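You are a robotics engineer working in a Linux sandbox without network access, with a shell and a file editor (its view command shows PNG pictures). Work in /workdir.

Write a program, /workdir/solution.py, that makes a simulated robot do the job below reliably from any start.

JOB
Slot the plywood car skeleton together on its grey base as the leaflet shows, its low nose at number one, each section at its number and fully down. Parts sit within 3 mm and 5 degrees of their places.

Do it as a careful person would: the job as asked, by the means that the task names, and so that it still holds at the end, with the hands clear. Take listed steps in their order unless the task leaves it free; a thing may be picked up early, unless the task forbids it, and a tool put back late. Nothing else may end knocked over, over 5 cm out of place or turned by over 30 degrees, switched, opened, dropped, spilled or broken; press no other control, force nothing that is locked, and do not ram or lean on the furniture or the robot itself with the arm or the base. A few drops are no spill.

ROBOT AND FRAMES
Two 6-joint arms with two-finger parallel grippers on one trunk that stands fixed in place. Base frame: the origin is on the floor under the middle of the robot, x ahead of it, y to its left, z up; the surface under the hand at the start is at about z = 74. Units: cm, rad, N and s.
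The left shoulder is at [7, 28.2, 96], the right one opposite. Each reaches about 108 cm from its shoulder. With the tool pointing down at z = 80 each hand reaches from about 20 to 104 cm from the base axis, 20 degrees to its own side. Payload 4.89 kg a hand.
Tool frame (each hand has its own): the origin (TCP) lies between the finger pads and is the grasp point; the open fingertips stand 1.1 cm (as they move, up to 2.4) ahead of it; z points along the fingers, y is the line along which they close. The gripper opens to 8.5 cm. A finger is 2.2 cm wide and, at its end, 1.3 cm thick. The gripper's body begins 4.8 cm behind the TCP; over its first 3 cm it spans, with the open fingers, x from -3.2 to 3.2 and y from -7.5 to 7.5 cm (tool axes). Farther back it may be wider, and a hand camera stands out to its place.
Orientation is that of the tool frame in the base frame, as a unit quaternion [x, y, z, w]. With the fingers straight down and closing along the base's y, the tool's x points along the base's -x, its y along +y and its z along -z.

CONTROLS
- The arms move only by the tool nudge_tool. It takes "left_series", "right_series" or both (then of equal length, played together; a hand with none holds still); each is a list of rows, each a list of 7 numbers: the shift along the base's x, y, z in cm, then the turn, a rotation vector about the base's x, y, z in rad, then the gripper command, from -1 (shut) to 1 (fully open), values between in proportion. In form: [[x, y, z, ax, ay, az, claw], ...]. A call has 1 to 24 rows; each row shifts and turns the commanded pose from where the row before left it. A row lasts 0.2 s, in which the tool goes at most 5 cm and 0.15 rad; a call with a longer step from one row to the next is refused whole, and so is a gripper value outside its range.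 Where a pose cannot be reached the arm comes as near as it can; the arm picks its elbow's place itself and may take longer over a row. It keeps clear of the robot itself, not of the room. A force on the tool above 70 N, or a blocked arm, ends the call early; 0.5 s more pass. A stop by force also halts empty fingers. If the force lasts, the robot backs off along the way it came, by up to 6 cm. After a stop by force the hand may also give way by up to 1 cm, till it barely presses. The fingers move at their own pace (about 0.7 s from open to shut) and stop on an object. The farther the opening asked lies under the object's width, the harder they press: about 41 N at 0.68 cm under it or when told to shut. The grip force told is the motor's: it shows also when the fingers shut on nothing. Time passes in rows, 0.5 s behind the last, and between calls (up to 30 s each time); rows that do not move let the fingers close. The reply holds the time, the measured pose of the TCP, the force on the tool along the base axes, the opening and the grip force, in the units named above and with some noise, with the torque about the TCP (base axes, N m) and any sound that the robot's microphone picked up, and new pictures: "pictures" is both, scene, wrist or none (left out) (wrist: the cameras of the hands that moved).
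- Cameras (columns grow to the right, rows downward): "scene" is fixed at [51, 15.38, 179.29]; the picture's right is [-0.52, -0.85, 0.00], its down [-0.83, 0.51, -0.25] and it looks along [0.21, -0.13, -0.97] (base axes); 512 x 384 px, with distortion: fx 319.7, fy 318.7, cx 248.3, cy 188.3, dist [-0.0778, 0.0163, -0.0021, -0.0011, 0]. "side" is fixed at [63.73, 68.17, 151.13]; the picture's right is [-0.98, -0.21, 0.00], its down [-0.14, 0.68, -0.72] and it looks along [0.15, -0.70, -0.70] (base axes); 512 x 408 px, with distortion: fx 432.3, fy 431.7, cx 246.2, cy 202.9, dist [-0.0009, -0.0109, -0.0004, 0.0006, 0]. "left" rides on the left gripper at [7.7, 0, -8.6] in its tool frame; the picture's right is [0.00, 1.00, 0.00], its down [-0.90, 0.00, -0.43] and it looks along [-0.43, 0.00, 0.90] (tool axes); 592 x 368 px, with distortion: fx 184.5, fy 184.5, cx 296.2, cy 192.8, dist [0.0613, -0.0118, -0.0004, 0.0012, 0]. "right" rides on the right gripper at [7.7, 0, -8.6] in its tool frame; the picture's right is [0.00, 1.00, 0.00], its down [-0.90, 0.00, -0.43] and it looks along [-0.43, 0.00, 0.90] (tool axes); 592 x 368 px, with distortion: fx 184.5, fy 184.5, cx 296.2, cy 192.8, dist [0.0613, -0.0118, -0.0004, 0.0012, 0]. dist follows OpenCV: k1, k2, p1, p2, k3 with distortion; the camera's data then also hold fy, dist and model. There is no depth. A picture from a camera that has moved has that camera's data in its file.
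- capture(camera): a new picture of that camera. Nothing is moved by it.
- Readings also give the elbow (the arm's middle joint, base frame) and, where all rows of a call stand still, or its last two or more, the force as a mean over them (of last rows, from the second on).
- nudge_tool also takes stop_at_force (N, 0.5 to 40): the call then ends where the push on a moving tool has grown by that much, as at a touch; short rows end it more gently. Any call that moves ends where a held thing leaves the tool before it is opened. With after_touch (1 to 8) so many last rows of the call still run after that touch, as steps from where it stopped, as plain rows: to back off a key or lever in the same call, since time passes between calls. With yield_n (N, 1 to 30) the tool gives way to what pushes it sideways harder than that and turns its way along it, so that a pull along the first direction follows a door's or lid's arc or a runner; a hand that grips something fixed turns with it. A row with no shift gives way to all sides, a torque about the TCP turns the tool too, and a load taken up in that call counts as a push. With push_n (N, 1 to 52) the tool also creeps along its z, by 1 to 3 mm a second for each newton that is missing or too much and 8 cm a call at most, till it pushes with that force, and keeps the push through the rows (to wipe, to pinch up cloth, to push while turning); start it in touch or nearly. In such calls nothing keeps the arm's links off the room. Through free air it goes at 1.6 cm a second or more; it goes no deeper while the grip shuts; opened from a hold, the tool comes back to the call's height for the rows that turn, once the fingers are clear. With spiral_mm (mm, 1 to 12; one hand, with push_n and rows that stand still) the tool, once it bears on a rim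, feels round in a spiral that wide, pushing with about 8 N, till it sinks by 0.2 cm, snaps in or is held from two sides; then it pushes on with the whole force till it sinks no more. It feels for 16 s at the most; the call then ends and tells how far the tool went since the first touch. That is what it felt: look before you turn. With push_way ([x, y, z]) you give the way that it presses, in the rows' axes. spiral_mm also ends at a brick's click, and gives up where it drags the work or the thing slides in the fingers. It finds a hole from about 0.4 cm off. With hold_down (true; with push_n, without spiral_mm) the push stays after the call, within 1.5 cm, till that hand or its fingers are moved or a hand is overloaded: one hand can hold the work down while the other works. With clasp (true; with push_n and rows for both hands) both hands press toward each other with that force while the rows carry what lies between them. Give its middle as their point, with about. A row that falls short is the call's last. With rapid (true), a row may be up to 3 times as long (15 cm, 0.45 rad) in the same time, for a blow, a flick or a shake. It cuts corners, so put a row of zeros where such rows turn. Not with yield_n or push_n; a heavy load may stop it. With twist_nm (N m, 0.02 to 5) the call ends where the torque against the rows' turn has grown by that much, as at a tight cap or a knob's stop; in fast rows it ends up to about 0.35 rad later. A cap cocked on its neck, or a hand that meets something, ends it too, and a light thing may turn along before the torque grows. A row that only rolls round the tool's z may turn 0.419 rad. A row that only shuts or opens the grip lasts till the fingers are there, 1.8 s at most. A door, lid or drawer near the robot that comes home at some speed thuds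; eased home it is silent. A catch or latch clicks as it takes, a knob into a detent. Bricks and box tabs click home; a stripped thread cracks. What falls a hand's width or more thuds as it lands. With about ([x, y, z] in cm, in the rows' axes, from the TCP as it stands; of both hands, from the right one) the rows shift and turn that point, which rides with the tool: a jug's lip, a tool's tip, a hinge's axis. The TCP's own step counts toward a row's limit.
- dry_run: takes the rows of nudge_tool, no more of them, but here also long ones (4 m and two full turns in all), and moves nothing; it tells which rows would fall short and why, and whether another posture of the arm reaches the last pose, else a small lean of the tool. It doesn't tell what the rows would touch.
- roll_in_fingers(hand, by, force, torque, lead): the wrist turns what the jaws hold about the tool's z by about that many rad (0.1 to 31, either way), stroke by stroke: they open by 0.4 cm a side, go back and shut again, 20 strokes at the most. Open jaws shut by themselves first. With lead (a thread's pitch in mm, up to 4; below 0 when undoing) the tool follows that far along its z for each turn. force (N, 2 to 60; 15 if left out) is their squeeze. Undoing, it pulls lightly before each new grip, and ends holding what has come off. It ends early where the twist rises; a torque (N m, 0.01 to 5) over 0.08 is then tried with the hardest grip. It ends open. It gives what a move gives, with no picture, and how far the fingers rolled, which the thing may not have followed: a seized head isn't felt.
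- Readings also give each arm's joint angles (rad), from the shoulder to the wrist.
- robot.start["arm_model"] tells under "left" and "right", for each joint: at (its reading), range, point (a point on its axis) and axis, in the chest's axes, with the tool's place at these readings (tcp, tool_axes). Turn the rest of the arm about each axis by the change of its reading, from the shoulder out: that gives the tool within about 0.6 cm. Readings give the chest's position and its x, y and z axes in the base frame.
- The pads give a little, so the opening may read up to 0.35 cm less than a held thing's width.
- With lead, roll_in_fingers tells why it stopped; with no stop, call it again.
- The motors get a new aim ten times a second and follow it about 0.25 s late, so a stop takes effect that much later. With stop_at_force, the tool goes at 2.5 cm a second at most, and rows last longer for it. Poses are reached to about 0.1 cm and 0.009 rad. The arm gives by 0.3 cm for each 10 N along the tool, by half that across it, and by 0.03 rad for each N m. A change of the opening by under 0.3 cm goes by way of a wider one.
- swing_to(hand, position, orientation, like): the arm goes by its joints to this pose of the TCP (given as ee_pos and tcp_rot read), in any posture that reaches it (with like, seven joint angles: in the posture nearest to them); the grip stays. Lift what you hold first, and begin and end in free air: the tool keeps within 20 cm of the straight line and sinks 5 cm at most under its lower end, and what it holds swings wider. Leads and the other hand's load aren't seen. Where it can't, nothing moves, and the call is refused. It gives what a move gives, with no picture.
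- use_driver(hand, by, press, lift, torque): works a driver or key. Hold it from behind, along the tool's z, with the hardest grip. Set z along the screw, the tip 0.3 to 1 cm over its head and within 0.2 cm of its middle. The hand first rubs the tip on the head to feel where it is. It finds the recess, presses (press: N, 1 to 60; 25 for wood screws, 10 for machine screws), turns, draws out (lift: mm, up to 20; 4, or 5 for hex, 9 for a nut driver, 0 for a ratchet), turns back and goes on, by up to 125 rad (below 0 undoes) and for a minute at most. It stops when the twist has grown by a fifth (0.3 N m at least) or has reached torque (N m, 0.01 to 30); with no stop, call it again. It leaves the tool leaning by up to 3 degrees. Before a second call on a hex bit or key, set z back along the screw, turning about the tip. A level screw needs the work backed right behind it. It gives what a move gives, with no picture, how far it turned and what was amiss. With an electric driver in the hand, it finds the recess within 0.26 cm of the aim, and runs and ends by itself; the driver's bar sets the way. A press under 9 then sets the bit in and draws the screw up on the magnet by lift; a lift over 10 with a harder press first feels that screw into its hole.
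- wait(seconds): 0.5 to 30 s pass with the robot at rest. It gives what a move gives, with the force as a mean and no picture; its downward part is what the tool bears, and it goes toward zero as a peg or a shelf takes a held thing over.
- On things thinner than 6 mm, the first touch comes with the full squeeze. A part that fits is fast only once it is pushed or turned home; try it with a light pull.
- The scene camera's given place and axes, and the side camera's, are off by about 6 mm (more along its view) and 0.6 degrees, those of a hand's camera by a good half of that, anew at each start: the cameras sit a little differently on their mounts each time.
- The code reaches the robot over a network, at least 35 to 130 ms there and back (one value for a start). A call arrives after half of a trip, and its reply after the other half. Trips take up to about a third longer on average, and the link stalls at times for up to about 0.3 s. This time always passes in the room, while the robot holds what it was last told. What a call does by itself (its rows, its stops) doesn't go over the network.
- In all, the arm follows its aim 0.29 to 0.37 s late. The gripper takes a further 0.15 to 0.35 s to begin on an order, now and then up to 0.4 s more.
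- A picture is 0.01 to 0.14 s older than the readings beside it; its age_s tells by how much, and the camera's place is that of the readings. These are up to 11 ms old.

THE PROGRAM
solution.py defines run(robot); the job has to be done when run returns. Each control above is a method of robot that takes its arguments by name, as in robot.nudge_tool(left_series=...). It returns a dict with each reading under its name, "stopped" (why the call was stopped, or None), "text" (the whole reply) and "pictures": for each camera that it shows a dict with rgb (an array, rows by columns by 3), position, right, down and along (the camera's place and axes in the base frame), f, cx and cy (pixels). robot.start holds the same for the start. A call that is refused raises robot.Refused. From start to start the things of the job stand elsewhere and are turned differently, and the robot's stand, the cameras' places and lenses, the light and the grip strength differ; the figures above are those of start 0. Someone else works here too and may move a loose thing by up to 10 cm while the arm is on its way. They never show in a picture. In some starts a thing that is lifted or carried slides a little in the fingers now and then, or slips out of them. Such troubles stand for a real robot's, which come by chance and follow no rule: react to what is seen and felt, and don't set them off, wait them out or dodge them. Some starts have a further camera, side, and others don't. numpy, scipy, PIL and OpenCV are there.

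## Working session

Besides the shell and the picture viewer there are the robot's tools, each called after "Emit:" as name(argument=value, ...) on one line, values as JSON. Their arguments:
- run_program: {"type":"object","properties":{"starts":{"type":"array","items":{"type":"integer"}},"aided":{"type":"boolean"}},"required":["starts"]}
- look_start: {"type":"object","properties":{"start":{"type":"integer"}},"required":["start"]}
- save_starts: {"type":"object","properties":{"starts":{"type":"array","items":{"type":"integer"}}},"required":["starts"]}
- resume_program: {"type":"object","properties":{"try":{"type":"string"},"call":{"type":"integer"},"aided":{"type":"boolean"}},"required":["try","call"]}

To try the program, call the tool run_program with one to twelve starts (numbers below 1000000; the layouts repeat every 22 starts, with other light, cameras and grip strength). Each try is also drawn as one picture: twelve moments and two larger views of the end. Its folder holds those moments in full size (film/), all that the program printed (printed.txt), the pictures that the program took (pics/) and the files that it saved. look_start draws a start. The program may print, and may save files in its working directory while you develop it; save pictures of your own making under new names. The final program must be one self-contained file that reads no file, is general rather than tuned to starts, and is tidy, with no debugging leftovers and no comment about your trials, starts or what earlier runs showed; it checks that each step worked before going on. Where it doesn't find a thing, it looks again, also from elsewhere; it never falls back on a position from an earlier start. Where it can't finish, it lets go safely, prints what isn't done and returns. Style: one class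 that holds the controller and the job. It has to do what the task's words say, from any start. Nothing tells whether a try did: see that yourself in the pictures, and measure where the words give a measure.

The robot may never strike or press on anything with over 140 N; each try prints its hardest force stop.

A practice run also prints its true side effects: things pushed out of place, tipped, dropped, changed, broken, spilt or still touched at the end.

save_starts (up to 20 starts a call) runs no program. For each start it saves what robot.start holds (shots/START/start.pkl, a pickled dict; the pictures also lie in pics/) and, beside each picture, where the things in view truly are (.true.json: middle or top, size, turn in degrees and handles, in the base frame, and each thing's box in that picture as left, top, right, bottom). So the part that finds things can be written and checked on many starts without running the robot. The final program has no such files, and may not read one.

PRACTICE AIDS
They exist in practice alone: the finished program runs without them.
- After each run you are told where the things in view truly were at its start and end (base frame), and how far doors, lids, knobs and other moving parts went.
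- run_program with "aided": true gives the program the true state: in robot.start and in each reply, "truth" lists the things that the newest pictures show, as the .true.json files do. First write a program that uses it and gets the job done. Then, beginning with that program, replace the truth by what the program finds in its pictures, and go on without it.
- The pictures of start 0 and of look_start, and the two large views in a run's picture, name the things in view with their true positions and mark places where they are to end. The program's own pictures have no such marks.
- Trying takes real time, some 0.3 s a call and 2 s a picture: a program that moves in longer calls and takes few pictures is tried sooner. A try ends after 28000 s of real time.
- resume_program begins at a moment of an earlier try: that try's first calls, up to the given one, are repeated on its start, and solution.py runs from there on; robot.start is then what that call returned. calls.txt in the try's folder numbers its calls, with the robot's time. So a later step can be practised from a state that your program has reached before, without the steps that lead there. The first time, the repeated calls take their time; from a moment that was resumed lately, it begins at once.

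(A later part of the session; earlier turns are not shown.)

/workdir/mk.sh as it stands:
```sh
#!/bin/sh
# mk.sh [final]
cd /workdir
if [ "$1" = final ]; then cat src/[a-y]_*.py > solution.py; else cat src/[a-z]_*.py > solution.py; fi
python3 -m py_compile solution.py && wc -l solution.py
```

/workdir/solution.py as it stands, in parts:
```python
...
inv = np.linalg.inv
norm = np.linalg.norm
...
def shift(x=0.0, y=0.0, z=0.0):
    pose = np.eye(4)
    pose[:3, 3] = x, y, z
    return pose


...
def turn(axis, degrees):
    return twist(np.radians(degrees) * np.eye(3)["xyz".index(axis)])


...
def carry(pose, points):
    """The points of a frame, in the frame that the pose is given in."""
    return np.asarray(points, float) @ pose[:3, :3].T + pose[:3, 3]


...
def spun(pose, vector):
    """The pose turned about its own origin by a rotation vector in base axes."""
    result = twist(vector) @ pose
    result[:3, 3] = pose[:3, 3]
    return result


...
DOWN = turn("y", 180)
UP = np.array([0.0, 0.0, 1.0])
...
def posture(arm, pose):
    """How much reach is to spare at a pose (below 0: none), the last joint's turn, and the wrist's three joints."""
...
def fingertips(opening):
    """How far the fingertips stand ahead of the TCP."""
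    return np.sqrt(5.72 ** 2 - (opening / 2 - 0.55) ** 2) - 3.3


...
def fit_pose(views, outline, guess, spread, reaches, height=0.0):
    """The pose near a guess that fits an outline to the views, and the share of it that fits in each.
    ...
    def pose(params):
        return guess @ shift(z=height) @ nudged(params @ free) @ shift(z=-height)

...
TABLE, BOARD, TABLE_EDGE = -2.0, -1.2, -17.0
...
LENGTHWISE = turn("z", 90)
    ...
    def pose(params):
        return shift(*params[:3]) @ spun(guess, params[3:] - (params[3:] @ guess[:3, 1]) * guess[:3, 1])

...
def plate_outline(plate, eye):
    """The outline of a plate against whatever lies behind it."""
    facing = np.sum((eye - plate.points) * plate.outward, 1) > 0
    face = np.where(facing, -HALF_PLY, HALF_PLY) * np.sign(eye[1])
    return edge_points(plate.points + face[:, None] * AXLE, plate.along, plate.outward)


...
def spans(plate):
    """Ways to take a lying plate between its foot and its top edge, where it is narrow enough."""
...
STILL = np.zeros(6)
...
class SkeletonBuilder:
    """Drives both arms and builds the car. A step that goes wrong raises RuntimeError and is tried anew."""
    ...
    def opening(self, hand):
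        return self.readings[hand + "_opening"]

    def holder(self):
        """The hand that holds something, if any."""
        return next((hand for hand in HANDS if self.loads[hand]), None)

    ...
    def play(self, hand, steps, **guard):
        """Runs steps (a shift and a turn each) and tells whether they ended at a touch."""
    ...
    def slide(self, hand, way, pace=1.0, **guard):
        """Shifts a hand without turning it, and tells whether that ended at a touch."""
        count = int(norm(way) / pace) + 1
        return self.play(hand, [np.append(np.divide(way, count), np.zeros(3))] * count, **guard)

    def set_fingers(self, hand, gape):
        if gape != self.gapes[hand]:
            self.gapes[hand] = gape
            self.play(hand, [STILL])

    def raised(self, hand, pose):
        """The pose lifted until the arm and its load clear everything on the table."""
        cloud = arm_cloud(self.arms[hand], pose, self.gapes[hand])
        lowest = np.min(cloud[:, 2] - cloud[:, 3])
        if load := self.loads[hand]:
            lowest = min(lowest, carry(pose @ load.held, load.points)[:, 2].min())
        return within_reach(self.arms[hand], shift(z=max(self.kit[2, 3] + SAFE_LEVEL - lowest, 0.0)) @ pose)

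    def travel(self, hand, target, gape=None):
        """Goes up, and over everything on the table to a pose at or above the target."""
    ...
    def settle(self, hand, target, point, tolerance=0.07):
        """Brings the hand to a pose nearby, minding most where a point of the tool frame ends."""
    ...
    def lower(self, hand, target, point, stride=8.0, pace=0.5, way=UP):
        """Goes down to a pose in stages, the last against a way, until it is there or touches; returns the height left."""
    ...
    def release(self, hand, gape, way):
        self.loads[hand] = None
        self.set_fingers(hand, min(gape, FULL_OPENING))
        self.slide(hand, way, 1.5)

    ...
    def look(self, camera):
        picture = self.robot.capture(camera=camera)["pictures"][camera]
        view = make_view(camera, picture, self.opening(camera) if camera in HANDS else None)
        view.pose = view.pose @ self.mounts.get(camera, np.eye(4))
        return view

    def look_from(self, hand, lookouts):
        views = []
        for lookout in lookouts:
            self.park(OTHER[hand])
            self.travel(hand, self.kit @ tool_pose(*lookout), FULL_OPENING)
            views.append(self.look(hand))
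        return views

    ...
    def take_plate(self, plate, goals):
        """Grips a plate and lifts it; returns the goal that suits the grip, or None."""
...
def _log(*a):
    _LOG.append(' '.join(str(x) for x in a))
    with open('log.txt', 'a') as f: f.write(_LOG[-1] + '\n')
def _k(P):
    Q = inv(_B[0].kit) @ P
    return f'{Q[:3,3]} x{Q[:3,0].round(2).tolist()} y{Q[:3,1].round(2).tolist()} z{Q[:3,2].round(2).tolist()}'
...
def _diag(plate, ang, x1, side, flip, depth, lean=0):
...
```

```bash
cd /workdir && for s in 0 5 6 1; do echo "== $s"; grep -E "EXP|diag|locate_plate" runs/023_start$s/log.txt | cut -c1-200; done; grep -A14 -m2 "diag" runs/023_start0/log.txt | tail -16 | cut -c1-220
```

```text
== 0
EXP section 4
   locate_plate 0.88 [-3.24 45.97 -1.72] x[-0.01, 1.0, -0.0] y[0.01, 0.0, 1.0] z[1.0, 0.01, -0.01] (0s)
   diag 30 2.2 width 8.32 s 0.29
   diag 30 2.2 width 8.32 s 0.29
   diag 30 2.2 width 8.32 s 0.29
   diag 30 2.2 width 8.32 s 0.29
EXP fail 30 2.2 the fingers did not close on it
   locate_plate 0.82 [-3.62 45.8  -1.49] x[0.09, 1.0, -0.01] y[0.04, 0.01, 1.0] z[1.0, -0.09, -0.04] (0s)
   diag 38 2.2 width 7.72 s 0.02
   diag 38 2.2 width 7.72 s 0.02
   diag 38 2.2 width 7.72 s 0.02
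   diag 38 2.2 width 7.72 s 0.02
EXP fail 38 2.2 stopped in row 1 (left hand): the held thing left the tool; the commanded pose is now the measured one
   locate_plate 0.41 [42.51 10.76  5.34] x[0.01, 0.97, -0.22] y[0.44, -0.21, -0.87] z[-0.9, -0.09, -0.43] (8s)
   locate_plate 0.46 [42.26  7.86  1.84] x[-0.26, -0.86, 0.43] y[0.08, 0.43, 0.9] z[-0.96, 0.27, -0.05] (12s)
EXP fail 22 3.8 it was not found
   locate_plate 0.41 [41.11 14.25 -0.64] x[0.45, -0.86, 0.24] y[0.11, 0.33, 0.94] z[-0.88, -0.4, 0.24] (9s)
   locate_plate 0.45 [42.3  11.2   5.44] x[-0.01, -0.97, 0.24] y[-0.43, 0.22, 0.87] z[-0.9, -0.1, -0.42] (11s)
EXP fail 45 2.1 it was not found
   locate_plate 0.47 [40.14 15.01 -2.05] x[0.54, -0.84, 0.05] y[0.29, 0.24, 0.93] z[-0.79, -0.49, 0.37] (9s)
   locate_plate 0.43 [37.84 23.31 -0.48] x[0.9, -0.39, -0.19] y[0.21, 0.01, 0.98] z[-0.38, -0.92, 0.09] (10s)
EXP fail 31 3.5 it was not found
== 5
EXP section 3
   locate_plate 0.85 [-2.71 46.16 -1.45] x[-0.0, 1.0, -0.01] y[0.05, 0.01, 1.0] z[1.0, 0.0, -0.05] (0s)
   diag 30 2.2 width 8.01 s 0.33
   diag 30 2.2 width 8.01 s 0.33
   diag 30 2.2 width 8.01 s 0.33
   diag 30 2.2 width 8.01 s 0.33
EXP fail 30 2.2 stopped in row 1 (left hand): the held thing left the tool; the commanded pose is now the measured one
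   locate_plate 0.28 [2.51 4.6  7.04] x[0.06, 1.0, -0.08] y[0.73, 0.01, 0.68] z[0.68, -0.1, -0.73] (8s)
   locate_plate 0.53 [ -2.31 -28.97  -0.78] x[-0.94, -0.35, -0.06] y[-0.06, -0.02, 1.0] z[-0.35, 0.94, 0.0] (11s)
EXP fail 38 2.2 it was not found
   locate_plate 0.34 [5.38 9.06 5.49] x[-0.58, -0.63, 0.52] y[-0.73, 0.12, -0.67] z[0.36, -0.77, -0.53] (9s)
   locate_plate 0.46 [ -0.18 -28.18   0.8 ] x[-0.76, -0.64, -0.09] y[-0.19, 0.1, 0.98] z[-0.62, 0.76, -0.2] (12s)
EXP fail 22 3.8 it was not found
   locate_plate 0.34 [4.7  1.91 6.14] x[-0.23, -0.96, 0.15] y[-0.76, 0.09, -0.64] z[0.61, -0.26, -0.75] (8s)
   locate_plate 0.55 [ -1.73 -29.16  -0.8 ] x[-0.9, -0.43, -0.07] y[-0.06, -0.02, 1.0] z[-0.43, 0.9, -0.01] (12s)
EXP fail 45 2.1 it was not found
   locate_plate 0.29 [21.47 31.11 -1.47] x[0.07, 1.0, -0.02] y[-0.99, 0.06, -0.08] z[-0.08, 0.02, 1.0] (8s)
   locate_plate 0.53 [ -2.25 -29.47  -0.92] x[0.93, 0.35, 0.05] y[0.04, 0.02, -1.0] z[-0.35, 0.94, 0.0] (10s)
EXP fail 31 3.5 it was not found
== 6
EXP section 5
   locate_plate 0.82 [-3.06 46.07 -1.58] x[0.01, 1.0, -0.02] y[0.04, 0.02, 1.0] z[1.0, -0.01, -0.04] (0s)
   diag 30 2.2 width 8.2 s 0.29
   diag 30 2.2 width 8.2 s 0.29
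   diag 30 2.2 width 8.2 s 0.29
   diag 30 2.2 width 8.2 s 0.29
EXP fail 30 2.2 the fingers did not close on it
   locate_plate 0.40 [17.04 26.39 -1.09] x[-0.03, 1.0, -0.01] y[-1.0, -0.03, -0.07] z[-0.07, 0.01, 1.0] (9s)
   locate_plate 0.42 [31.51 20.31  0.28] x[0.49, -0.75, -0.45] y[0.61, -0.07, 0.79] z[-0.63, -0.66, 0.42] (8s)
EXP fail 38 2.2 it was not found
   locate_plate 0.36 [16.8  25.74 -1.17] x[-0.02, 1.0, 0.01] y[-1.0, -0.02, -0.01] z[-0.01, -0.01, 1.0] (8s)
   locate_plate 0.42 [31.58 20.67  0.33] x[-0.52, 0.71, 0.47] y[-0.6, 0.08, -0.79] z[-0.6, -0.7, 0.39] (10s)
EXP fail 22 3.8 it was not found
   locate_plate 0.40 [27.45 22.7   3.79] x[0.75, 0.36, -0.55] y[0.62, -0.08, 0.78] z[0.24, -0.93, -0.29] (7s)
   locate_plate 0.41 [-2.61 46.2  -1.37] x[-0.08, 0.99, -0.07] y[0.11, 0.08, 0.99] z[0.99, 0.07, -0.12] (8s)
EXP fail 45 2.1 it was not found
   locate_plate 0.41 [27.63 22.84  3.43] x[-0.78, -0.28, 0.56] y[-0.59, 0.03, -0.81] z[0.21, -0.96, -0.18] (7s)
   locate_plate 0.48 [39.69 23.22 -0.52] x[0.89, -0.43, -0.14] y[0.13, -0.06, 0.99] z[-0.44, -0.9, 0.0] (9s)
EXP fail 31 3.5 it was not found
== 1
EXP section 6
   locate_plate 0.83 [-3.18 46.05 -1.72] x[-0.0, 1.0, -0.01] y[0.02, 0.01, 1.0] z[1.0, 0.0, -0.02] (0s)
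   diag 30 2.2 width 7.99 s 0.3
   diag 30 2.2 width 7.99 s 0.3
   diag 30 2.2 width 7.99 s 0.3
   diag 30 2.2 width 7.99 s 0.3
EXP fail 30 2.2 the fingers did not close on it
   locate_plate 0.41 [39.   19.37 -2.43] x[-0.74, 0.67, -0.01] y[-0.22, -0.26, -0.94] z[-0.63, -0.7, 0.34] (7s)
   locate_plate 0.42 [30.97 13.06  0.21] x[0.52, -0.73, -0.44] y[0.68, 0.04, 0.73] z[-0.52, -0.68, 0.52] (9s)
EXP fail 38 2.2 it was not found
   locate_plate 0.42 [38.92 19.46 -2.05] x[-0.73, 0.68, 0.06] y[-0.26, -0.2, -0.94] z[-0.63, -0.71, 0.32] (9s)
   locate_plate 0.51 [30.95 13.25  0.28] x[-0.52, 0.73, 0.45] y[-0.68, -0.04, -0.73] z[-0.51, -0.68, 0.52] (11s)
EXP fail 22 3.8 it was not found
   locate_plate 0.40 [34.67 22.05 -0.9 ] x[0.97, 0.02, -0.24] y[0.24, 0.12, 0.96] z[0.04, -0.99, 0.12] (8s)
   locate_plate 0.44 [30.61 20.55 -0.23] x[0.65, -0.52, -0.55] y[0.67, 0.08, 0.73] z[-0.34, -0.85, 0.4] (9s)
EXP fail 45 2.1 it was not found
   locate_plate 0.37 [37.8  20.39 -1.99] x[-0.85, 0.52, 0.07] y[-0.21, -0.21, -0.95] z[-0.49, -0.83, 0.29] (7s)
   locate_plate 0.43 [29.28 21.02  0.41] x[-0.76, 0.47, 0.44] y[-0.55, -0.12, -0.82] z[-0.34, -0.87, 0.35] (8s)
EXP fail 31 3.5 it was not found
   diag 30 2.2 width 8.32 s 0.29
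   diag 30 2.2 width 8.32 s 0.29
   diag 30 2.2 width 8.32 s 0.29
   diag 30 2.2 width 8.32 s 0.29
#63 t130 L n24 d[ 0.06 22.74 -6.37] r2.664 g8.5  -> [-0.23 49.33 15.43] F[0.3, 0.5, 0.6] T[-0.04, 0.02, 0.01] o8.53 0.1N
#64 t131 L n3 d[ 0.01  1.98 -0.55] r0.234 g8.5  -> [-0.26 51.29 14.83] F[0.1, 0.2, 0.0] T[0.0, 0.0, 0.02] o8.53 0.0N
#65 t134 L n10 d[ 0.05 -0.07 -4.78] r0.000 g8.5 {'stop_at_force': 5} -> [-0.31 51.14 10.1 ] F[0.9, 0.5, -0.2] T[-0.03, 0.0, -0.03] o8.53 0.1N
#66 t138 L n17 d[ 0.1   0.08 -8.05] r0.000 g8.5 {'stop_at_force': 5} -> [-0.06 51.11  2.08] F[0.2, -0.6, 0.2] T[-0.04, -0.03, 0.01] o8.53 0.1N
#67 t139 L n1 d[-0.15  0.11 -0.03] r0.000 g8.5  -> [-0.17 51.32  1.99] F[0.1, -1.0, 0.6] T[0.0, 0.01, 0.0] o8.53 0.0N
#68 t141 L n6 d[-0.04 -0.1  -2.74] r0.000 g8.5 {'stop_at_force': 5} -> [-0.31 51.14 -0.79] F[-0.1, -0.2, 0.4] T[-0.02, -0.05, -0.03] o8.53 0.0N
#69 t143 L n1 d[0. 0. 0.] r0.000 g0.0  -> [-0.09 51.32 -0.28] F[-0.29, 2.13, 6.98] T[0.07, -0.27, 0.21] o6.79 40.1N
#70 t146 L n1 d[0. 0. 0.] r0.000 g8.5  -> [-0.04 51.43 -0.25] F[-0.03, 0.66, 0.06] T[-0.01, 0.01, 0.05] o8.48 0.0N
#71 t147 L n2 d[0.  0.  2.8] r0.000 g8.5  -> [-0.29 51.22  2.05] F[-0.3, -0.3, 0.7] T[0.01, 0.01, 0.0] o8.48 0.1N
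EXP fail 30 2.2 the fingers did not close on it
== find_plate section 4
#72 t150 L n14 d[ -1.2  -11.64  19.74] r0.941 g8.5  -> [-1.5  39.44 21.69] F[-0.1, -0.2, 0.1] T[0.01, 0.0, 0.0] o8.48 0.0N
```

```bash
cd /workdir && for s in 0 5 6 1; do echo "== $s"; grep -B5 -E "EXP fail (30|38) 2.2 (the f|stop)" runs/023_start$s/log.txt | cut -c1-200; done; ls runs/023_start0/film runs/023_start0/pics | head -60 | tr '\n' ' '
```

```text
== 0
#67 t139 L n1 d[-0.15  0.11 -0.03] r0.000 g8.5  -> [-0.17 51.32  1.99] F[0.1, -1.0, 0.6] T[0.0, 0.01, 0.0] o8.53 0.0N
#68 t141 L n6 d[-0.04 -0.1  -2.74] r0.000 g8.5 {'stop_at_force': 5} -> [-0.31 51.14 -0.79] F[-0.1, -0.2, 0.4] T[-0.02, -0.05, -0.03] o8.53 0.0N
#69 t143 L n1 d[0. 0. 0.] r0.000 g0.0  -> [-0.09 51.32 -0.28] F[-0.29, 2.13, 6.98] T[0.07, -0.27, 0.21] o6.79 40.1N
#70 t146 L n1 d[0. 0. 0.] r0.000 g8.5  -> [-0.04 51.43 -0.25] F[-0.03, 0.66, 0.06] T[-0.01, 0.01, 0.05] o8.48 0.0N
#71 t147 L n2 d[0.  0.  2.8] r0.000 g8.5  -> [-0.29 51.22  2.05] F[-0.3, -0.3, 0.7] T[0.01, 0.01, 0.0] o8.48 0.1N
EXP fail 30 2.2 the fingers did not close on it
--
#85 t172 L n10 d[ 0.08 -0.2  -4.63] r0.000 g8.5 {'stop_at_force': 5} -> [-0.61 50.87 10.48] F[-0.1, 0.4, -0.1] T[0.0, 0.01, -0.02] o8.48 0.0N
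#86 t176 L n17 d[-0.13  0.17 -8.09] r0.000 g8.5 {'stop_at_force': 5} -> [-0.76 51.1   2.38] F[0.3, -0.1, 0.7] T[0.02, 0.0, 0.03] o8.48 0.1N
#87 t178 L n6 d[ 0.02 -0.06 -2.79] r0.000 g8.5 {'stop_at_force': 5} -> [-0.8  50.93 -0.53] F[0.3, -0.3, 0.0] T[0.01, 0.01, -0.02] o8.48 0.1N
#88 t180 L n1 d[0. 0. 0.] r0.000 g0.0  -> [-0.42 51.37  0.81] F[0.6, 3.56, 8.14] T[0.16, -0.28, 0.13] o0.64 4.3N stopped in row 1 (left hand): the held thing left the tool; the commanded pose is now t
#89 t182 L n1 d[0 0 0] r0.000 g4.2 {'seconds': 1.5} -> [-0.52 51.25  0.78] F[1.47, 3.66, 15.08] T[0.07, -0.17, 0.05] o0.01 33.5N
EXP fail 38 2.2 stopped in row 1 (left hand): the held thing left the tool; the commanded pose is now the measured one
== 5
#65 t127 L n10 d[-0.11 -0.02 -4.65] r0.000 g8.5 {'stop_at_force': 5} -> [ 0.14 51.24 10.45] F[0.4, -0.5, -0.7] T[-0.01, -0.02, -0.01] o8.5 0.1N
#66 t131 L n17 d[ 0.1   0.09 -8.15] r0.000 g8.5 {'stop_at_force': 5} -> [ 0.21 51.46  2.26] F[0.1, 0.6, -0.5] T[0.02, 0.0, -0.01] o8.5 0.1N
#67 t133 L n6 d[ 0.03 -0.13 -2.76] r0.000 g8.5 {'stop_at_force': 5} -> [ 0.37 51.33 -0.42] F[0.5, 0.4, -0.1] T[-0.01, 0.01, 0.01] o8.5 0.0N
#68 t135 L n1 d[0. 0. 0.] r0.000 g0.0  -> [ 0.82 51.58  0.76] F[1.09, 2.78, 12.77] T[0.02, -0.02, 0.0] o0.0 30.0N stopped in row 1 (left hand): the held thing left the tool; the commanded pose is now 
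#69 t137 L n1 d[0 0 0] r0.000 g4.2 {'seconds': 1.5} -> [ 0.84 51.62  0.77] F[0.12, -0.19, 0.72] T[0.01, 0.0, 0.0] o0.0 29.6N
EXP fail 30 2.2 stopped in row 1 (left hand): the held thing left the tool; the commanded pose is now the measured one
== 6
#66 t139 L n16 d[-0.01  0.06 -7.96] r0.000 g8.5 {'stop_at_force': 5} -> [ 0.06 51.26  2.1 ] F[-0.2, 0.4, -0.4] T[-0.02, -0.02, 0.0] o8.5 0.0N
#67 t141 L n6 d[-0.05  0.02 -2.81] r0.000 g8.5 {'stop_at_force': 5} -> [-0.08 51.26 -0.73] F[-0.2, -0.4, 0.7] T[0.03, -0.04, 0.01] o8.5 0.1N
#68 t143 L n1 d[0. 0. 0.] r0.000 g0.0  -> [ 0.33 51.65  0.74] F[2.28, 5.52, 22.02] T[-0.08, -0.24, 0.16] o0.01 28.3N
#69 t146 L n1 d[0. 0. 0.] r0.000 g8.5  -> [ 0.3  51.62  0.72] F[-0.09, 0.02, 0.17] T[0.0, 0.0, 0.02] o8.51 0.0N
#70 t147 L n2 d[0.  0.  2.8] r0.000 g8.5  -> [-0.05 51.29  1.99] F[-0.6, -0.4, 0.7] T[0.04, 0.01, 0.02] o8.51 0.2N
EXP fail 30 2.2 the fingers did not close on it
== 1
#66 t129 L n17 d[ 0.1   0.06 -8.16] r0.000 g8.5 {'stop_at_force': 5} -> [-0.15 51.29  2.18] F[0.4, -0.8, 0.2] T[-0.02, -0.02, 0.01] o8.51 0.1N
#67 t131 L n6 d[-0.12 -0.07 -2.83] r0.000 g8.5 {'stop_at_force': 5} -> [-0.14 51.24 -0.64] F[0.1, -1.2, -0.6] T[-0.01, 0.03, 0.02] o8.51 0.1N
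#68 t134 L n1 d[0. 0. 0.] r0.000 g0.0  -> [ 0.21 51.52  0.78] F[1.01, 1.86, 18.49] T[-0.01, -0.14, 0.1] o0.0 24.4N
#69 t137 L n1 d[0. 0. 0.] r0.000 g8.5  -> [ 0.17 51.52  0.81] F[-0.15, 0.0, 0.46] T[0.02, 0.01, 0.01] o8.47 0.0N
#70 t138 L n2 d[0.  0.  2.8] r0.000 g8.5  -> [-0.26 51.21  2.21] F[-0.6, 0.4, -0.5] T[-0.02, -0.04, -0.01] o8.47 0.0N
EXP fail 30 2.2 the fingers did not close on it
runs/023_start0/film: 00_0s.png 01_21s.png 02_51s.png 03_79s.png 04_96s.png 05_124s.png 06_157s.png 07_189s.png 08_236s.png 09_283s.png 10_366s.png 11_423s.png  runs/023_start0/pics: 000_left.json 000_left.png 000_right.json 000_right.png 000_scene.json 000_scene.png 000_side.json 000_side.png 003_scene.json 003_scene.png 005_left.json 005_left.png 008_left.json 008_left.png 010_left.json 010_left.png 013_left.json 013_left.png 015_left.json 015_left.png 017_left.json 017_left.png 020_left.json 020_left.png 024_right.json 024_right.png 026_right.json 026_right.png 029_right.json 029_right.png 031_right.json 031_right.png 034_right.json 034_right.png 036_right.json 036_right.png 038_right.json 038_right.png 041_right.json 041_right.png 043_right.json 043_right.png 046_left.json 046_left.png 065_left.json 
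```

View /workdir/runs/023_start0/film.png

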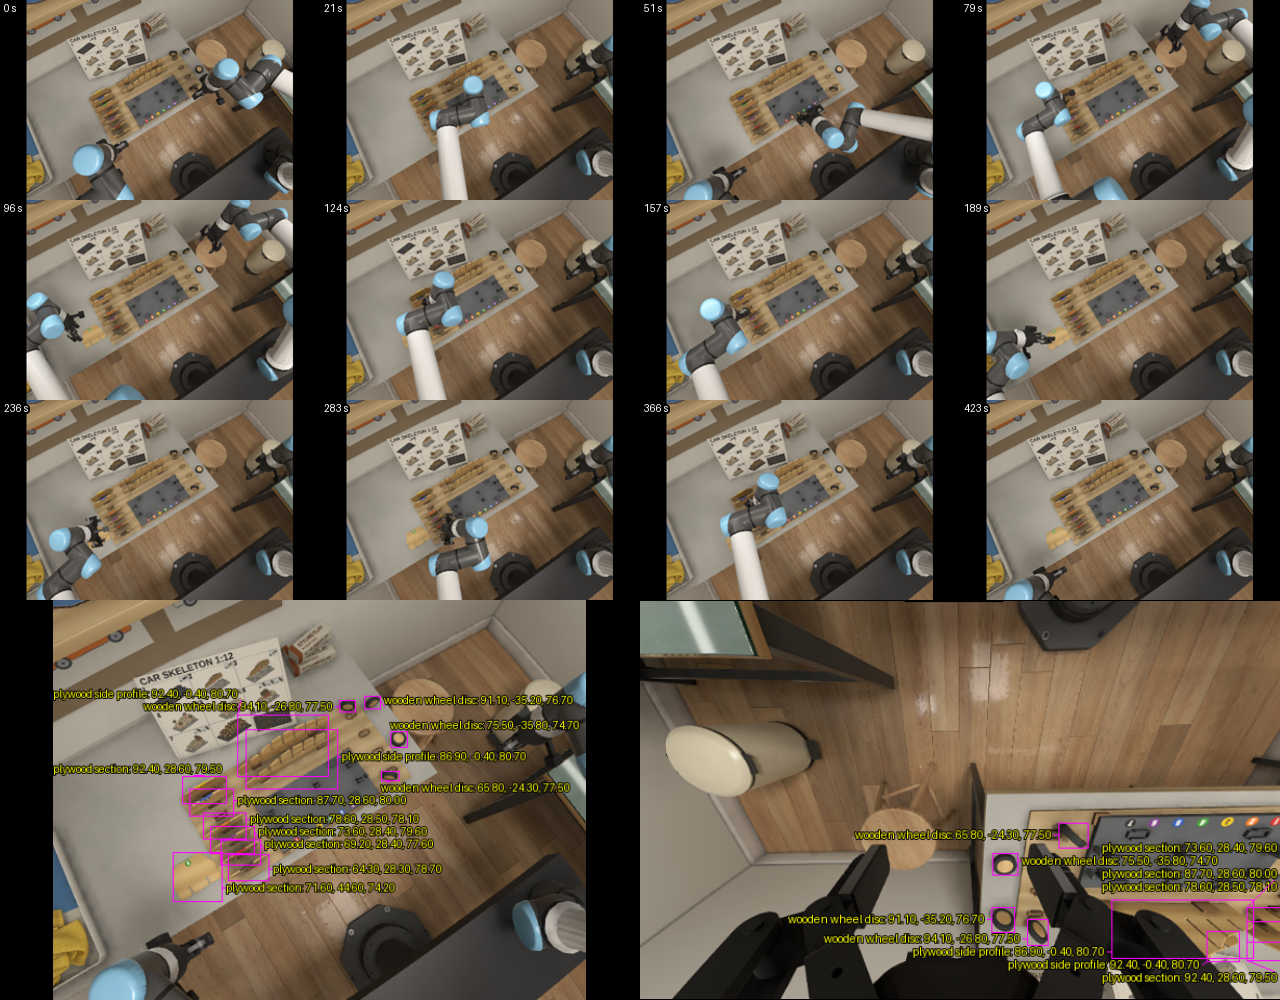

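```bash
cd /workdir && python3 - <<'E'
s=open('w/exp1.txt').read()
a=s.index('def _assemble')
s=s[:a]+'''
def _assemble(b):
    key = {55.87: 3, 66.37: 6}.get(round(b.robot.start['left_ee_pos'][0], 2))
    key = key or 2 + int(abs(b.robot.start['left_ee_pos'][0]) * 100) % 4
    plate = b.sections[key]
    _log('EXP', plate.name)
    spot = b.kit @ shift(-2, 50, TABLE) @ LENGTHWISE
    b.take_plate(plate, [spot, spot @ turn('z', 180)])
    hand = b.holder()
    tilt = min([spot @ turn('z', f) for f in (0, 180)], key=lambda p: norm(p[:3, :3] - (b.pose(hand) @ plate.held)[:3, :3]))
    tilt = spun(tilt, (0, 0.45, 0))
    b.travel(hand, shift(z=0.3) @ tilt @ inv(plate.held))
    b.lower(hand, shift(z=0.3) @ tilt @ inv(plate.held), plate.held[:3, 3])
    b.release(hand, 8.0, 10 * UP)
    plate.pose = shift(-1.2, 0, 0.2) @ spun(tilt, (0, np.pi / 2 - 0.45, 0))
    # friction
    t = b.kit @ shift(18, 50, 2) @ DOWN
    b.travel(hand, t, 0.0); b.settle(hand, b.raised(hand, t), (0, 0, 0), 0.5); b.lower(hand, t, (0, 0, 0))
    b.slide(hand, -3 * UP, 0.2, stop_at_force=10)
    b.slide(hand, -0.25 * UP)
    for _ in range(5): b.play(hand, [np.array([0, 0.3, 0, 0, 0, 0])] * 2)
    for _ in range(4): b.play(hand, [np.array([-0.3, 0, 0, 0, 0, 0])] * 2)
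    _log('EXP friction done')
    def relocate():
        c = carry(inv(b.kit), carry(plate.pose, (0, 0, 5)))
        views = b.look_from(hand, [((c[0] - 3, c[1], 24), 0, 0), ((c[0] - 12, c[1] + 2, 22), 0, 15)])
        best = None
        for dx, dy, a in product((-1.5, 0, 1.5), (-1.5, 0, 1.5), (-10, 0, 10)):
            g = plate.pose @ shift(dx, 0, dy) @ turn('y', a)
            p, sh = fit_pose(views, lambda eye: plate_outline(plate, eye), g, (1, 0, 1, 0, 0.15, 0), (1.2, 0.8, 0.5, 0.3, 0.2), 5.0)
            if best is None or sh.mean() > best[0]: best = sh.mean(), p
        plate.pose = best[1]; _log('EXP at', round(best[0], 2), _k(best[1]))
    for ang, x1, squeeze in ((30, 2.35, 0.25), (27, 3.7, 0.25), (33, 2.35, 0.5), (25, 3.7, 0.5)):
        try:
            relocate()
            holds = [_diag(plate, ang, x1, side, flip, -0.0) for side in (90, -90) for flip in (0, 180)]
            if key == 6:
                holds = [h for h in spans(plate) if h.cost == 1]
            holds = [h for h in holds if (plate.pose @ h.grip)[2, 2] < -0.5]
            h = max(holds, key=lambda h: posture(b.arms[hand], plate.pose @ h.grip)[0])
            pick = plate.pose @ h.grip
            gape = min(h.width + 0.5, 8.5)
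            b.travel(hand, shift(z=3) @ pick, gape)
            b.settle(hand, b.raised(hand, shift(z=3) @ pick), (0, 0, fingertips(h.width)), 0.4)
            b.lower(hand, shift(z=0.8) @ pick, (0, 0, 0)); b.settle(hand, shift(z=0.8) @ pick, (0, 0, 0))
            b.slide(hand, -1.5 * UP, 0.1, stop_at_force=3)
            b.slide(hand, (0.05 + fingertips(h.width) - fingertips(gape)) * UP)
            b.look(hand)
            b.set_fingers(hand, h.width - squeeze); b.play(hand, [STILL] * 3)
            b.look(hand)
            b.slide(hand, 6 * UP, 0.5)
            b.look(hand)
            for _ in range(2): b.readings = b.robot.wait(seconds=4)
            b.set_fingers(hand, 0.0); b.readings = b.robot.wait(seconds=4)
            b.look(hand)
            _log('EXP held', ang, x1, b.opening(hand))
            b.lower(hand, shift(z=1.5) @ pick, (0, 0, 0)); b.release(hand, 8.5, 4 * UP)
        except RuntimeError as e:
            _log('EXP fail', ang, x1, e)
    for p in b.profiles + b.sections + b.pockets: p.placed = True
SkeletonBuilder.assemble = _assemble
'''
open('w/exp2.txt','w').write(s)
E
./mk.sh; cat w/exp2.txt >> solution.py; python3 -m py_compile solution.py
```

```text
1757 solution.py
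```

Emit:
run_program(starts=[0,5,6,1,2])

```text
start 0: the program ran to its end; ended at 345 s after 171 calls; force stops 0; side effects: none; picture: runs/024_start0/film.png
truly, at the start (base frame, cm): wooden wheel disc middle [65.5, -23.4, 77.5], turned -131.0 degrees; wooden wheel disc middle [75.5, -35.8, 74.7], turned 178.0 degrees; wooden wheel disc middle [93.9, -26.0, 77.5], turned 57.0 degrees; wooden wheel disc middle [91.1, -35.2, 76.7], turned 86.0 degrees; plywood side profile middle [87.1, 0.5, 80.7], turned -90.0 degrees; plywood side profile middle [92.6, 0.5, 80.7], turned -90.0 degrees; plywood section middle [69.7, 29.5, 77.6], turned -90.0 degrees; plywood section middle [79.1, 29.5, 78.1], turned -90.0 degrees; plywood section middle [93.2, 29.5, 79.4], turned -90.0 degrees; plywood section middle [83.8, 29.5, 80.1], turned -90.0 degrees; plywood section middle [88.5, 29.5, 79.9], turned -90.0 degrees; plywood section middle [74.4, 29.5, 79.5], turned -90.0 degrees; plywood section middle [65.0, 29.5, 78.7], turned -90.0 degrees; grey skeleton base middle [72.0, 0.5, 76.7], turned -90.0 degrees; skeleton project board middle [79.1, 4.0, 75.7], turned -90.0 degrees
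truly, at the end (base frame, cm): wooden wheel disc middle [65.5, -23.4, 77.5], turned -131.0 degrees; wooden wheel disc middle [75.5, -35.8, 74.7], turned 178.0 degrees; wooden wheel disc middle [93.9, -26.0, 77.5], turned 57.0 degrees; wooden wheel disc middle [91.1, -35.2, 76.7], turned 86.0 degrees; plywood side profile middle [87.1, 0.5, 80.7], turned -90.0 degrees; plywood side profile middle [92.6, 0.5, 80.7], turned -90.0 degrees; plywood section middle [69.7, 29.5, 77.6], turned -90.0 degrees; plywood section middle [79.1, 29.5, 78.1], turned -90.0 degrees; plywood section middle [93.2, 29.5, 79.4], turned -90.0 degrees; plywood section middle [75.5, 50.3, 74.2], turned -90.0 degrees; plywood section middle [88.5, 29.5, 79.9], turned -90.0 degrees; plywood section middle [74.4, 29.5, 79.5], turned -90.0 degrees; plywood section middle [65.0, 29.5, 78.7], turned -90.0 degrees
calls | 171 | time | 344.8

start 5: the program ran to its end; ended at 88 s after 46 calls; force stops 0; side effects: none; picture: runs/024_start5/film.png
truly, at the start (base frame, cm): wooden wheel disc middle [64.1, -35.1, 76.7], turned 119.0 degrees; wooden wheel disc middle [94.7, -27.3, 77.5], turned 9.0 degrees; wooden wheel disc middle [83.8, -35.9, 76.7], turned -117.0 degrees; wooden wheel disc middle [88.0, -29.0, 77.5], turned 50.0 degrees; plywood side profile middle [87.1, 0.5, 80.7], turned -90.0 degrees; plywood side profile middle [92.6, 0.5, 80.7], turned -90.0 degrees; plywood section middle [69.7, 29.5, 77.6], turned -90.0 degrees; plywood section middle [79.1, 29.5, 78.1], turned -90.0 degrees; plywood section middle [93.2, 29.5, 79.4], turned -90.0 degrees; plywood section middle [83.8, 29.5, 80.1], turned -90.0 degrees; plywood section middle [88.5, 29.5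, 79.9], turned -90.0 degrees; plywood section middle [74.4, 29.5, 79.5], turned -90.0 degrees; plywood section middle [65.0, 29.5, 78.7], turned -90.0 degrees; grey skeleton base middle [72.0, 0.5, 76.7], turned -90.0 degrees; skeleton project board middle [79.1, 4.0, 75.7], turned -90.0 degrees
truly, at the end (base frame, cm): wooden wheel disc middle [64.1, -35.1, 76.7], turned 119.0 degrees; wooden wheel disc middle [94.7, -27.3, 77.5], turned 9.0 degrees; wooden wheel disc middle [83.8, -35.9, 76.7], turned -117.0 degrees; wooden wheel disc middle [88.0, -29.0, 77.5], turned 50.0 degrees; plywood side profile middle [87.1, 0.5, 80.7], turned -90.0 degrees; plywood side profile middle [92.6, 0.5, 80.7], turned -90.0 degrees; plywood section middle [69.7, 29.5, 77.6], turned -90.0 degrees; plywood section middle [79.1, 29.5, 78.1], turned -90.0 degrees; plywood section middle [76.5, 51.7, 74.2], turned -89.0 degrees; plywood section middle [83.8, 29.5, 80.1], turned -90.0 degrees; plywood section middle [88.5, 29.5, 79.9], turned -90.0 degrees; plywood section middle [74.4, 29.5, 79.5], turned -90.0 degrees; plywood section middle [65.0, 29.5, 78.7], turned -90.0 degrees; sealed clay carton middle [117.1, -26.5, 76.2], turned -93.0 degrees; grey skeleton base middle [72.0, 0.5, 76.7], turned -90.0 degrees
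^^^^^^^^^^^^^^^^^^^^^^^^^^^^^^^^^^^^^^^^^^^^^^^^^^^^^^^^^^^^^^^^
  File "solution.py", line 1157, in play
    self.check_loads()
    ~~~~~~~~~~~~~~~~^^
  File "solution.py", line 1146, in check_loads
    raise RuntimeError("it slipped out of the fingers")
RuntimeError: it slipped out of the fingers

calls | 46 | time | 88.4

start 6: the program ran to its end; ended at 323 s after 153 calls; force stops 0; side effects: none; picture: runs/024_start6/film.png
truly, at the start (base frame, cm): wooden wheel disc middle [64.4, -18.0, 77.5], turned 16.0 degrees; wooden wheel disc middle [75.1, -30.1, 74.7], turned -18.0 degrees; wooden wheel disc middle [94.4, -21.9, 77.5], turned -71.0 degrees; wooden wheel disc middle [88.0, -19.2, 77.5], turned 78.0 degrees; plywood side profile middle [87.1, 5.5, 80.7], turned -90.0 degrees; plywood side profile middle [92.6, 5.5, 80.7], turned -90.0 degrees; plywood section middle [69.7, 34.5, 77.6], turned -90.0 degrees; plywood section middle [79.1, 34.5, 78.1], turned -90.0 degrees; plywood section middle [93.2, 34.5, 79.4], turned -90.0 degrees; plywood section middle [83.8, 34.5, 80.1], turned -90.0 degrees; plywood section middle [88.5, 34.5, 79.9], turned -90.0 degrees; plywood section middle [74.4, 34.5, 79.5], turned -90.0 degrees; plywood section middle [65.0, 34.5, 78.7], turned -90.0 degrees; grey skeleton base middle [72.0, 5.5, 76.7], turned -90.0 degrees; skeleton project board middle [79.1, 9.0, 75.7], turned -90.0 degrees
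truly, at the end (base frame, cm): wooden wheel disc middle [64.4, -18.0, 77.5], turned 16.0 degrees; wooden wheel disc middle [75.1, -30.1, 74.7], turned -18.0 degrees; wooden wheel disc middle [94.4, -21.9, 77.5], turned -71.0 degrees; wooden wheel disc middle [88.0, -19.2, 77.5], turned 78.0 degrees; plywood side profile middle [87.1, 5.5, 80.7], turned -90.0 degrees; plywood side profile middle [92.6, 5.5, 80.7], turned -90.0 degrees; plywood section middle [69.7, 34.5, 77.6], turned -90.0 degrees; plywood section middle [79.1, 34.5, 78.1], turned -90.0 degrees; plywood section middle [93.2, 34.5, 79.4], turned -90.0 degrees; plywood section middle [83.8, 34.5, 80.1], turned -90.0 degrees; plywood section middle [74.4, 55.0, 74.2], turned -93.0 degrees; plywood section middle [74.4, 34.5, 79.5], turned -90.0 degrees; plywood section middle [65.0, 34.5, 78.7], turned -90.0 degrees
calls | 153 | time | 322.8

start 1: the program ran to its end; ended at 321 s after 165 calls; force stops 0; side effects: none; picture: runs/024_start1/film.png
truly, at the start (base frame, cm): wooden wheel disc middle [94.7, -41.2, 76.7], turned 28.0 degrees; wooden wheel disc middle [79.6, -40.7, 76.7], turned -114.0 degrees; wooden wheel disc middle [100.1, -33.3, 77.5], turned 74.0 degrees; wooden wheel disc middle [80.2, -27.0, 77.5], turned 161.0 degrees; plywood side profile middle [92.1, -4.5, 80.7], turned -90.0 degrees; plywood side profile middle [97.6, -4.5, 80.7], turned -90.0 degrees; plywood section middle [74.7, 24.5, 77.6], turned -90.0 degrees; plywood section middle [84.1, 24.5, 78.1], turned -90.0 degrees; plywood section middle [98.2, 24.5, 79.4], turned -90.0 degrees; plywood section middle [88.8, 24.5, 80.1], turned -90.0 degrees; plywood section middle [93.5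, 24.5, 79.9], turned -90.0 degrees; plywood section middle [79.4, 24.5, 79.5], turned -90.0 degrees; plywood section middle [70.0, 24.5, 78.7], turned -90.0 degrees; grey skeleton base middle [77.0, -4.5, 76.7], turned -90.0 degrees; skeleton project board middle [84.1, -1.0, 75.7], turned -90.0 degrees
truly, at the end (base frame, cm): wooden wheel disc middle [94.7, -41.2, 76.7], turned 28.0 degrees; wooden wheel disc middle [79.6, -40.7, 76.7], turned -114.0 degrees; wooden wheel disc middle [100.1, -33.3, 77.5], turned 74.0 degrees; wooden wheel disc middle [80.2, -27.0, 77.5], turned 161.0 degrees; plywood side profile middle [92.1, -4.5, 80.7], turned -90.0 degrees; plywood side profile middle [97.6, -4.5, 80.7], turned -90.0 degrees; plywood section middle [74.7, 24.5, 77.6], turned -90.0 degrees; plywood section middle [84.1, 24.5, 78.1], turned -90.0 degrees; plywood section middle [98.2, 24.5, 79.4], turned -90.0 degrees; plywood section middle [88.8, 24.5, 80.1], turned -90.0 degrees; plywood section middle [93.5, 24.5, 79.9], turned -90.0 degrees; plywood section middle [78.6, 44.3, 74.2], turned -92.0 degrees; plywood section middle [70.0, 24.5, 78.7], turned -90.0 degrees
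calls | 165 | time | 321.0

start 2: the program ran to its end; ended at 344 s after 170 calls; force stops 0; side effects: none; picture: runs/024_start2/film.png
truly, at the start (base frame, cm): wooden wheel disc middle [68.1, -35.6, 76.7], turned -170.0 degrees; wooden wheel disc middle [94.1, -24.2, 77.5], turned -50.0 degrees; wooden wheel disc middle [86.4, -35.2, 76.7], turned 90.0 degrees; wooden wheel disc middle [61.9, -35.9, 76.7], turned 65.0 degrees; plywood side profile middle [87.1, 0.5, 80.7], turned -90.0 degrees; plywood side profile middle [92.6, 0.5, 80.7], turned -90.0 degrees; plywood section middle [69.7, 29.5, 77.6], turned -90.0 degrees; plywood section middle [79.1, 29.5, 78.1], turned -90.0 degrees; plywood section middle [93.2, 29.5, 79.4], turned -90.0 degrees; plywood section middle [83.8, 29.5, 80.1], turned -90.0 degrees; plywood section middle [88.5, 29.5, 79.9], turned -90.0 degrees; plywood section middle [74.4, 29.5, 79.5], turned -90.0 degrees; plywood section middle [65.0, 29.5, 78.7], turned -90.0 degrees; grey skeleton base middle [72.0, 0.5, 76.7], turned -90.0 degrees; skeleton project board middle [79.1, 4.0, 75.7], turned -90.0 degrees
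truly, at the end (base frame, cm): wooden wheel disc middle [68.1, -35.6, 76.7], turned -170.0 degrees; wooden wheel disc middle [94.1, -24.2, 77.5], turned -50.0 degrees; wooden wheel disc middle [86.4, -35.2, 76.7], turned 90.0 degrees; wooden wheel disc middle [61.9, -35.9, 76.7], turned 65.0 degrees; plywood side profile middle [87.1, 0.5, 80.7], turned -90.0 degrees; plywood side profile middle [92.6, 0.5, 80.7], turned -90.0 degrees; plywood section middle [69.7, 29.5, 77.6], turned -90.0 degrees; plywood section middle [79.1, 29.5, 78.1], turned -90.0 degrees; plywood section middle [93.2, 29.5, 79.4], turned -90.0 degrees; plywood section middle [83.8, 29.5, 80.1], turned -90.0 degrees; plywood section middle [88.5, 29.5, 79.9], turned -90.0 degrees; plywood section middle [74.4, 29.5, 79.5], turned -90.0 degrees; plywood section middle [72.6, 50.7, 74.2], turned -91.0 degrees
calls | 170 | time | 343.9
```

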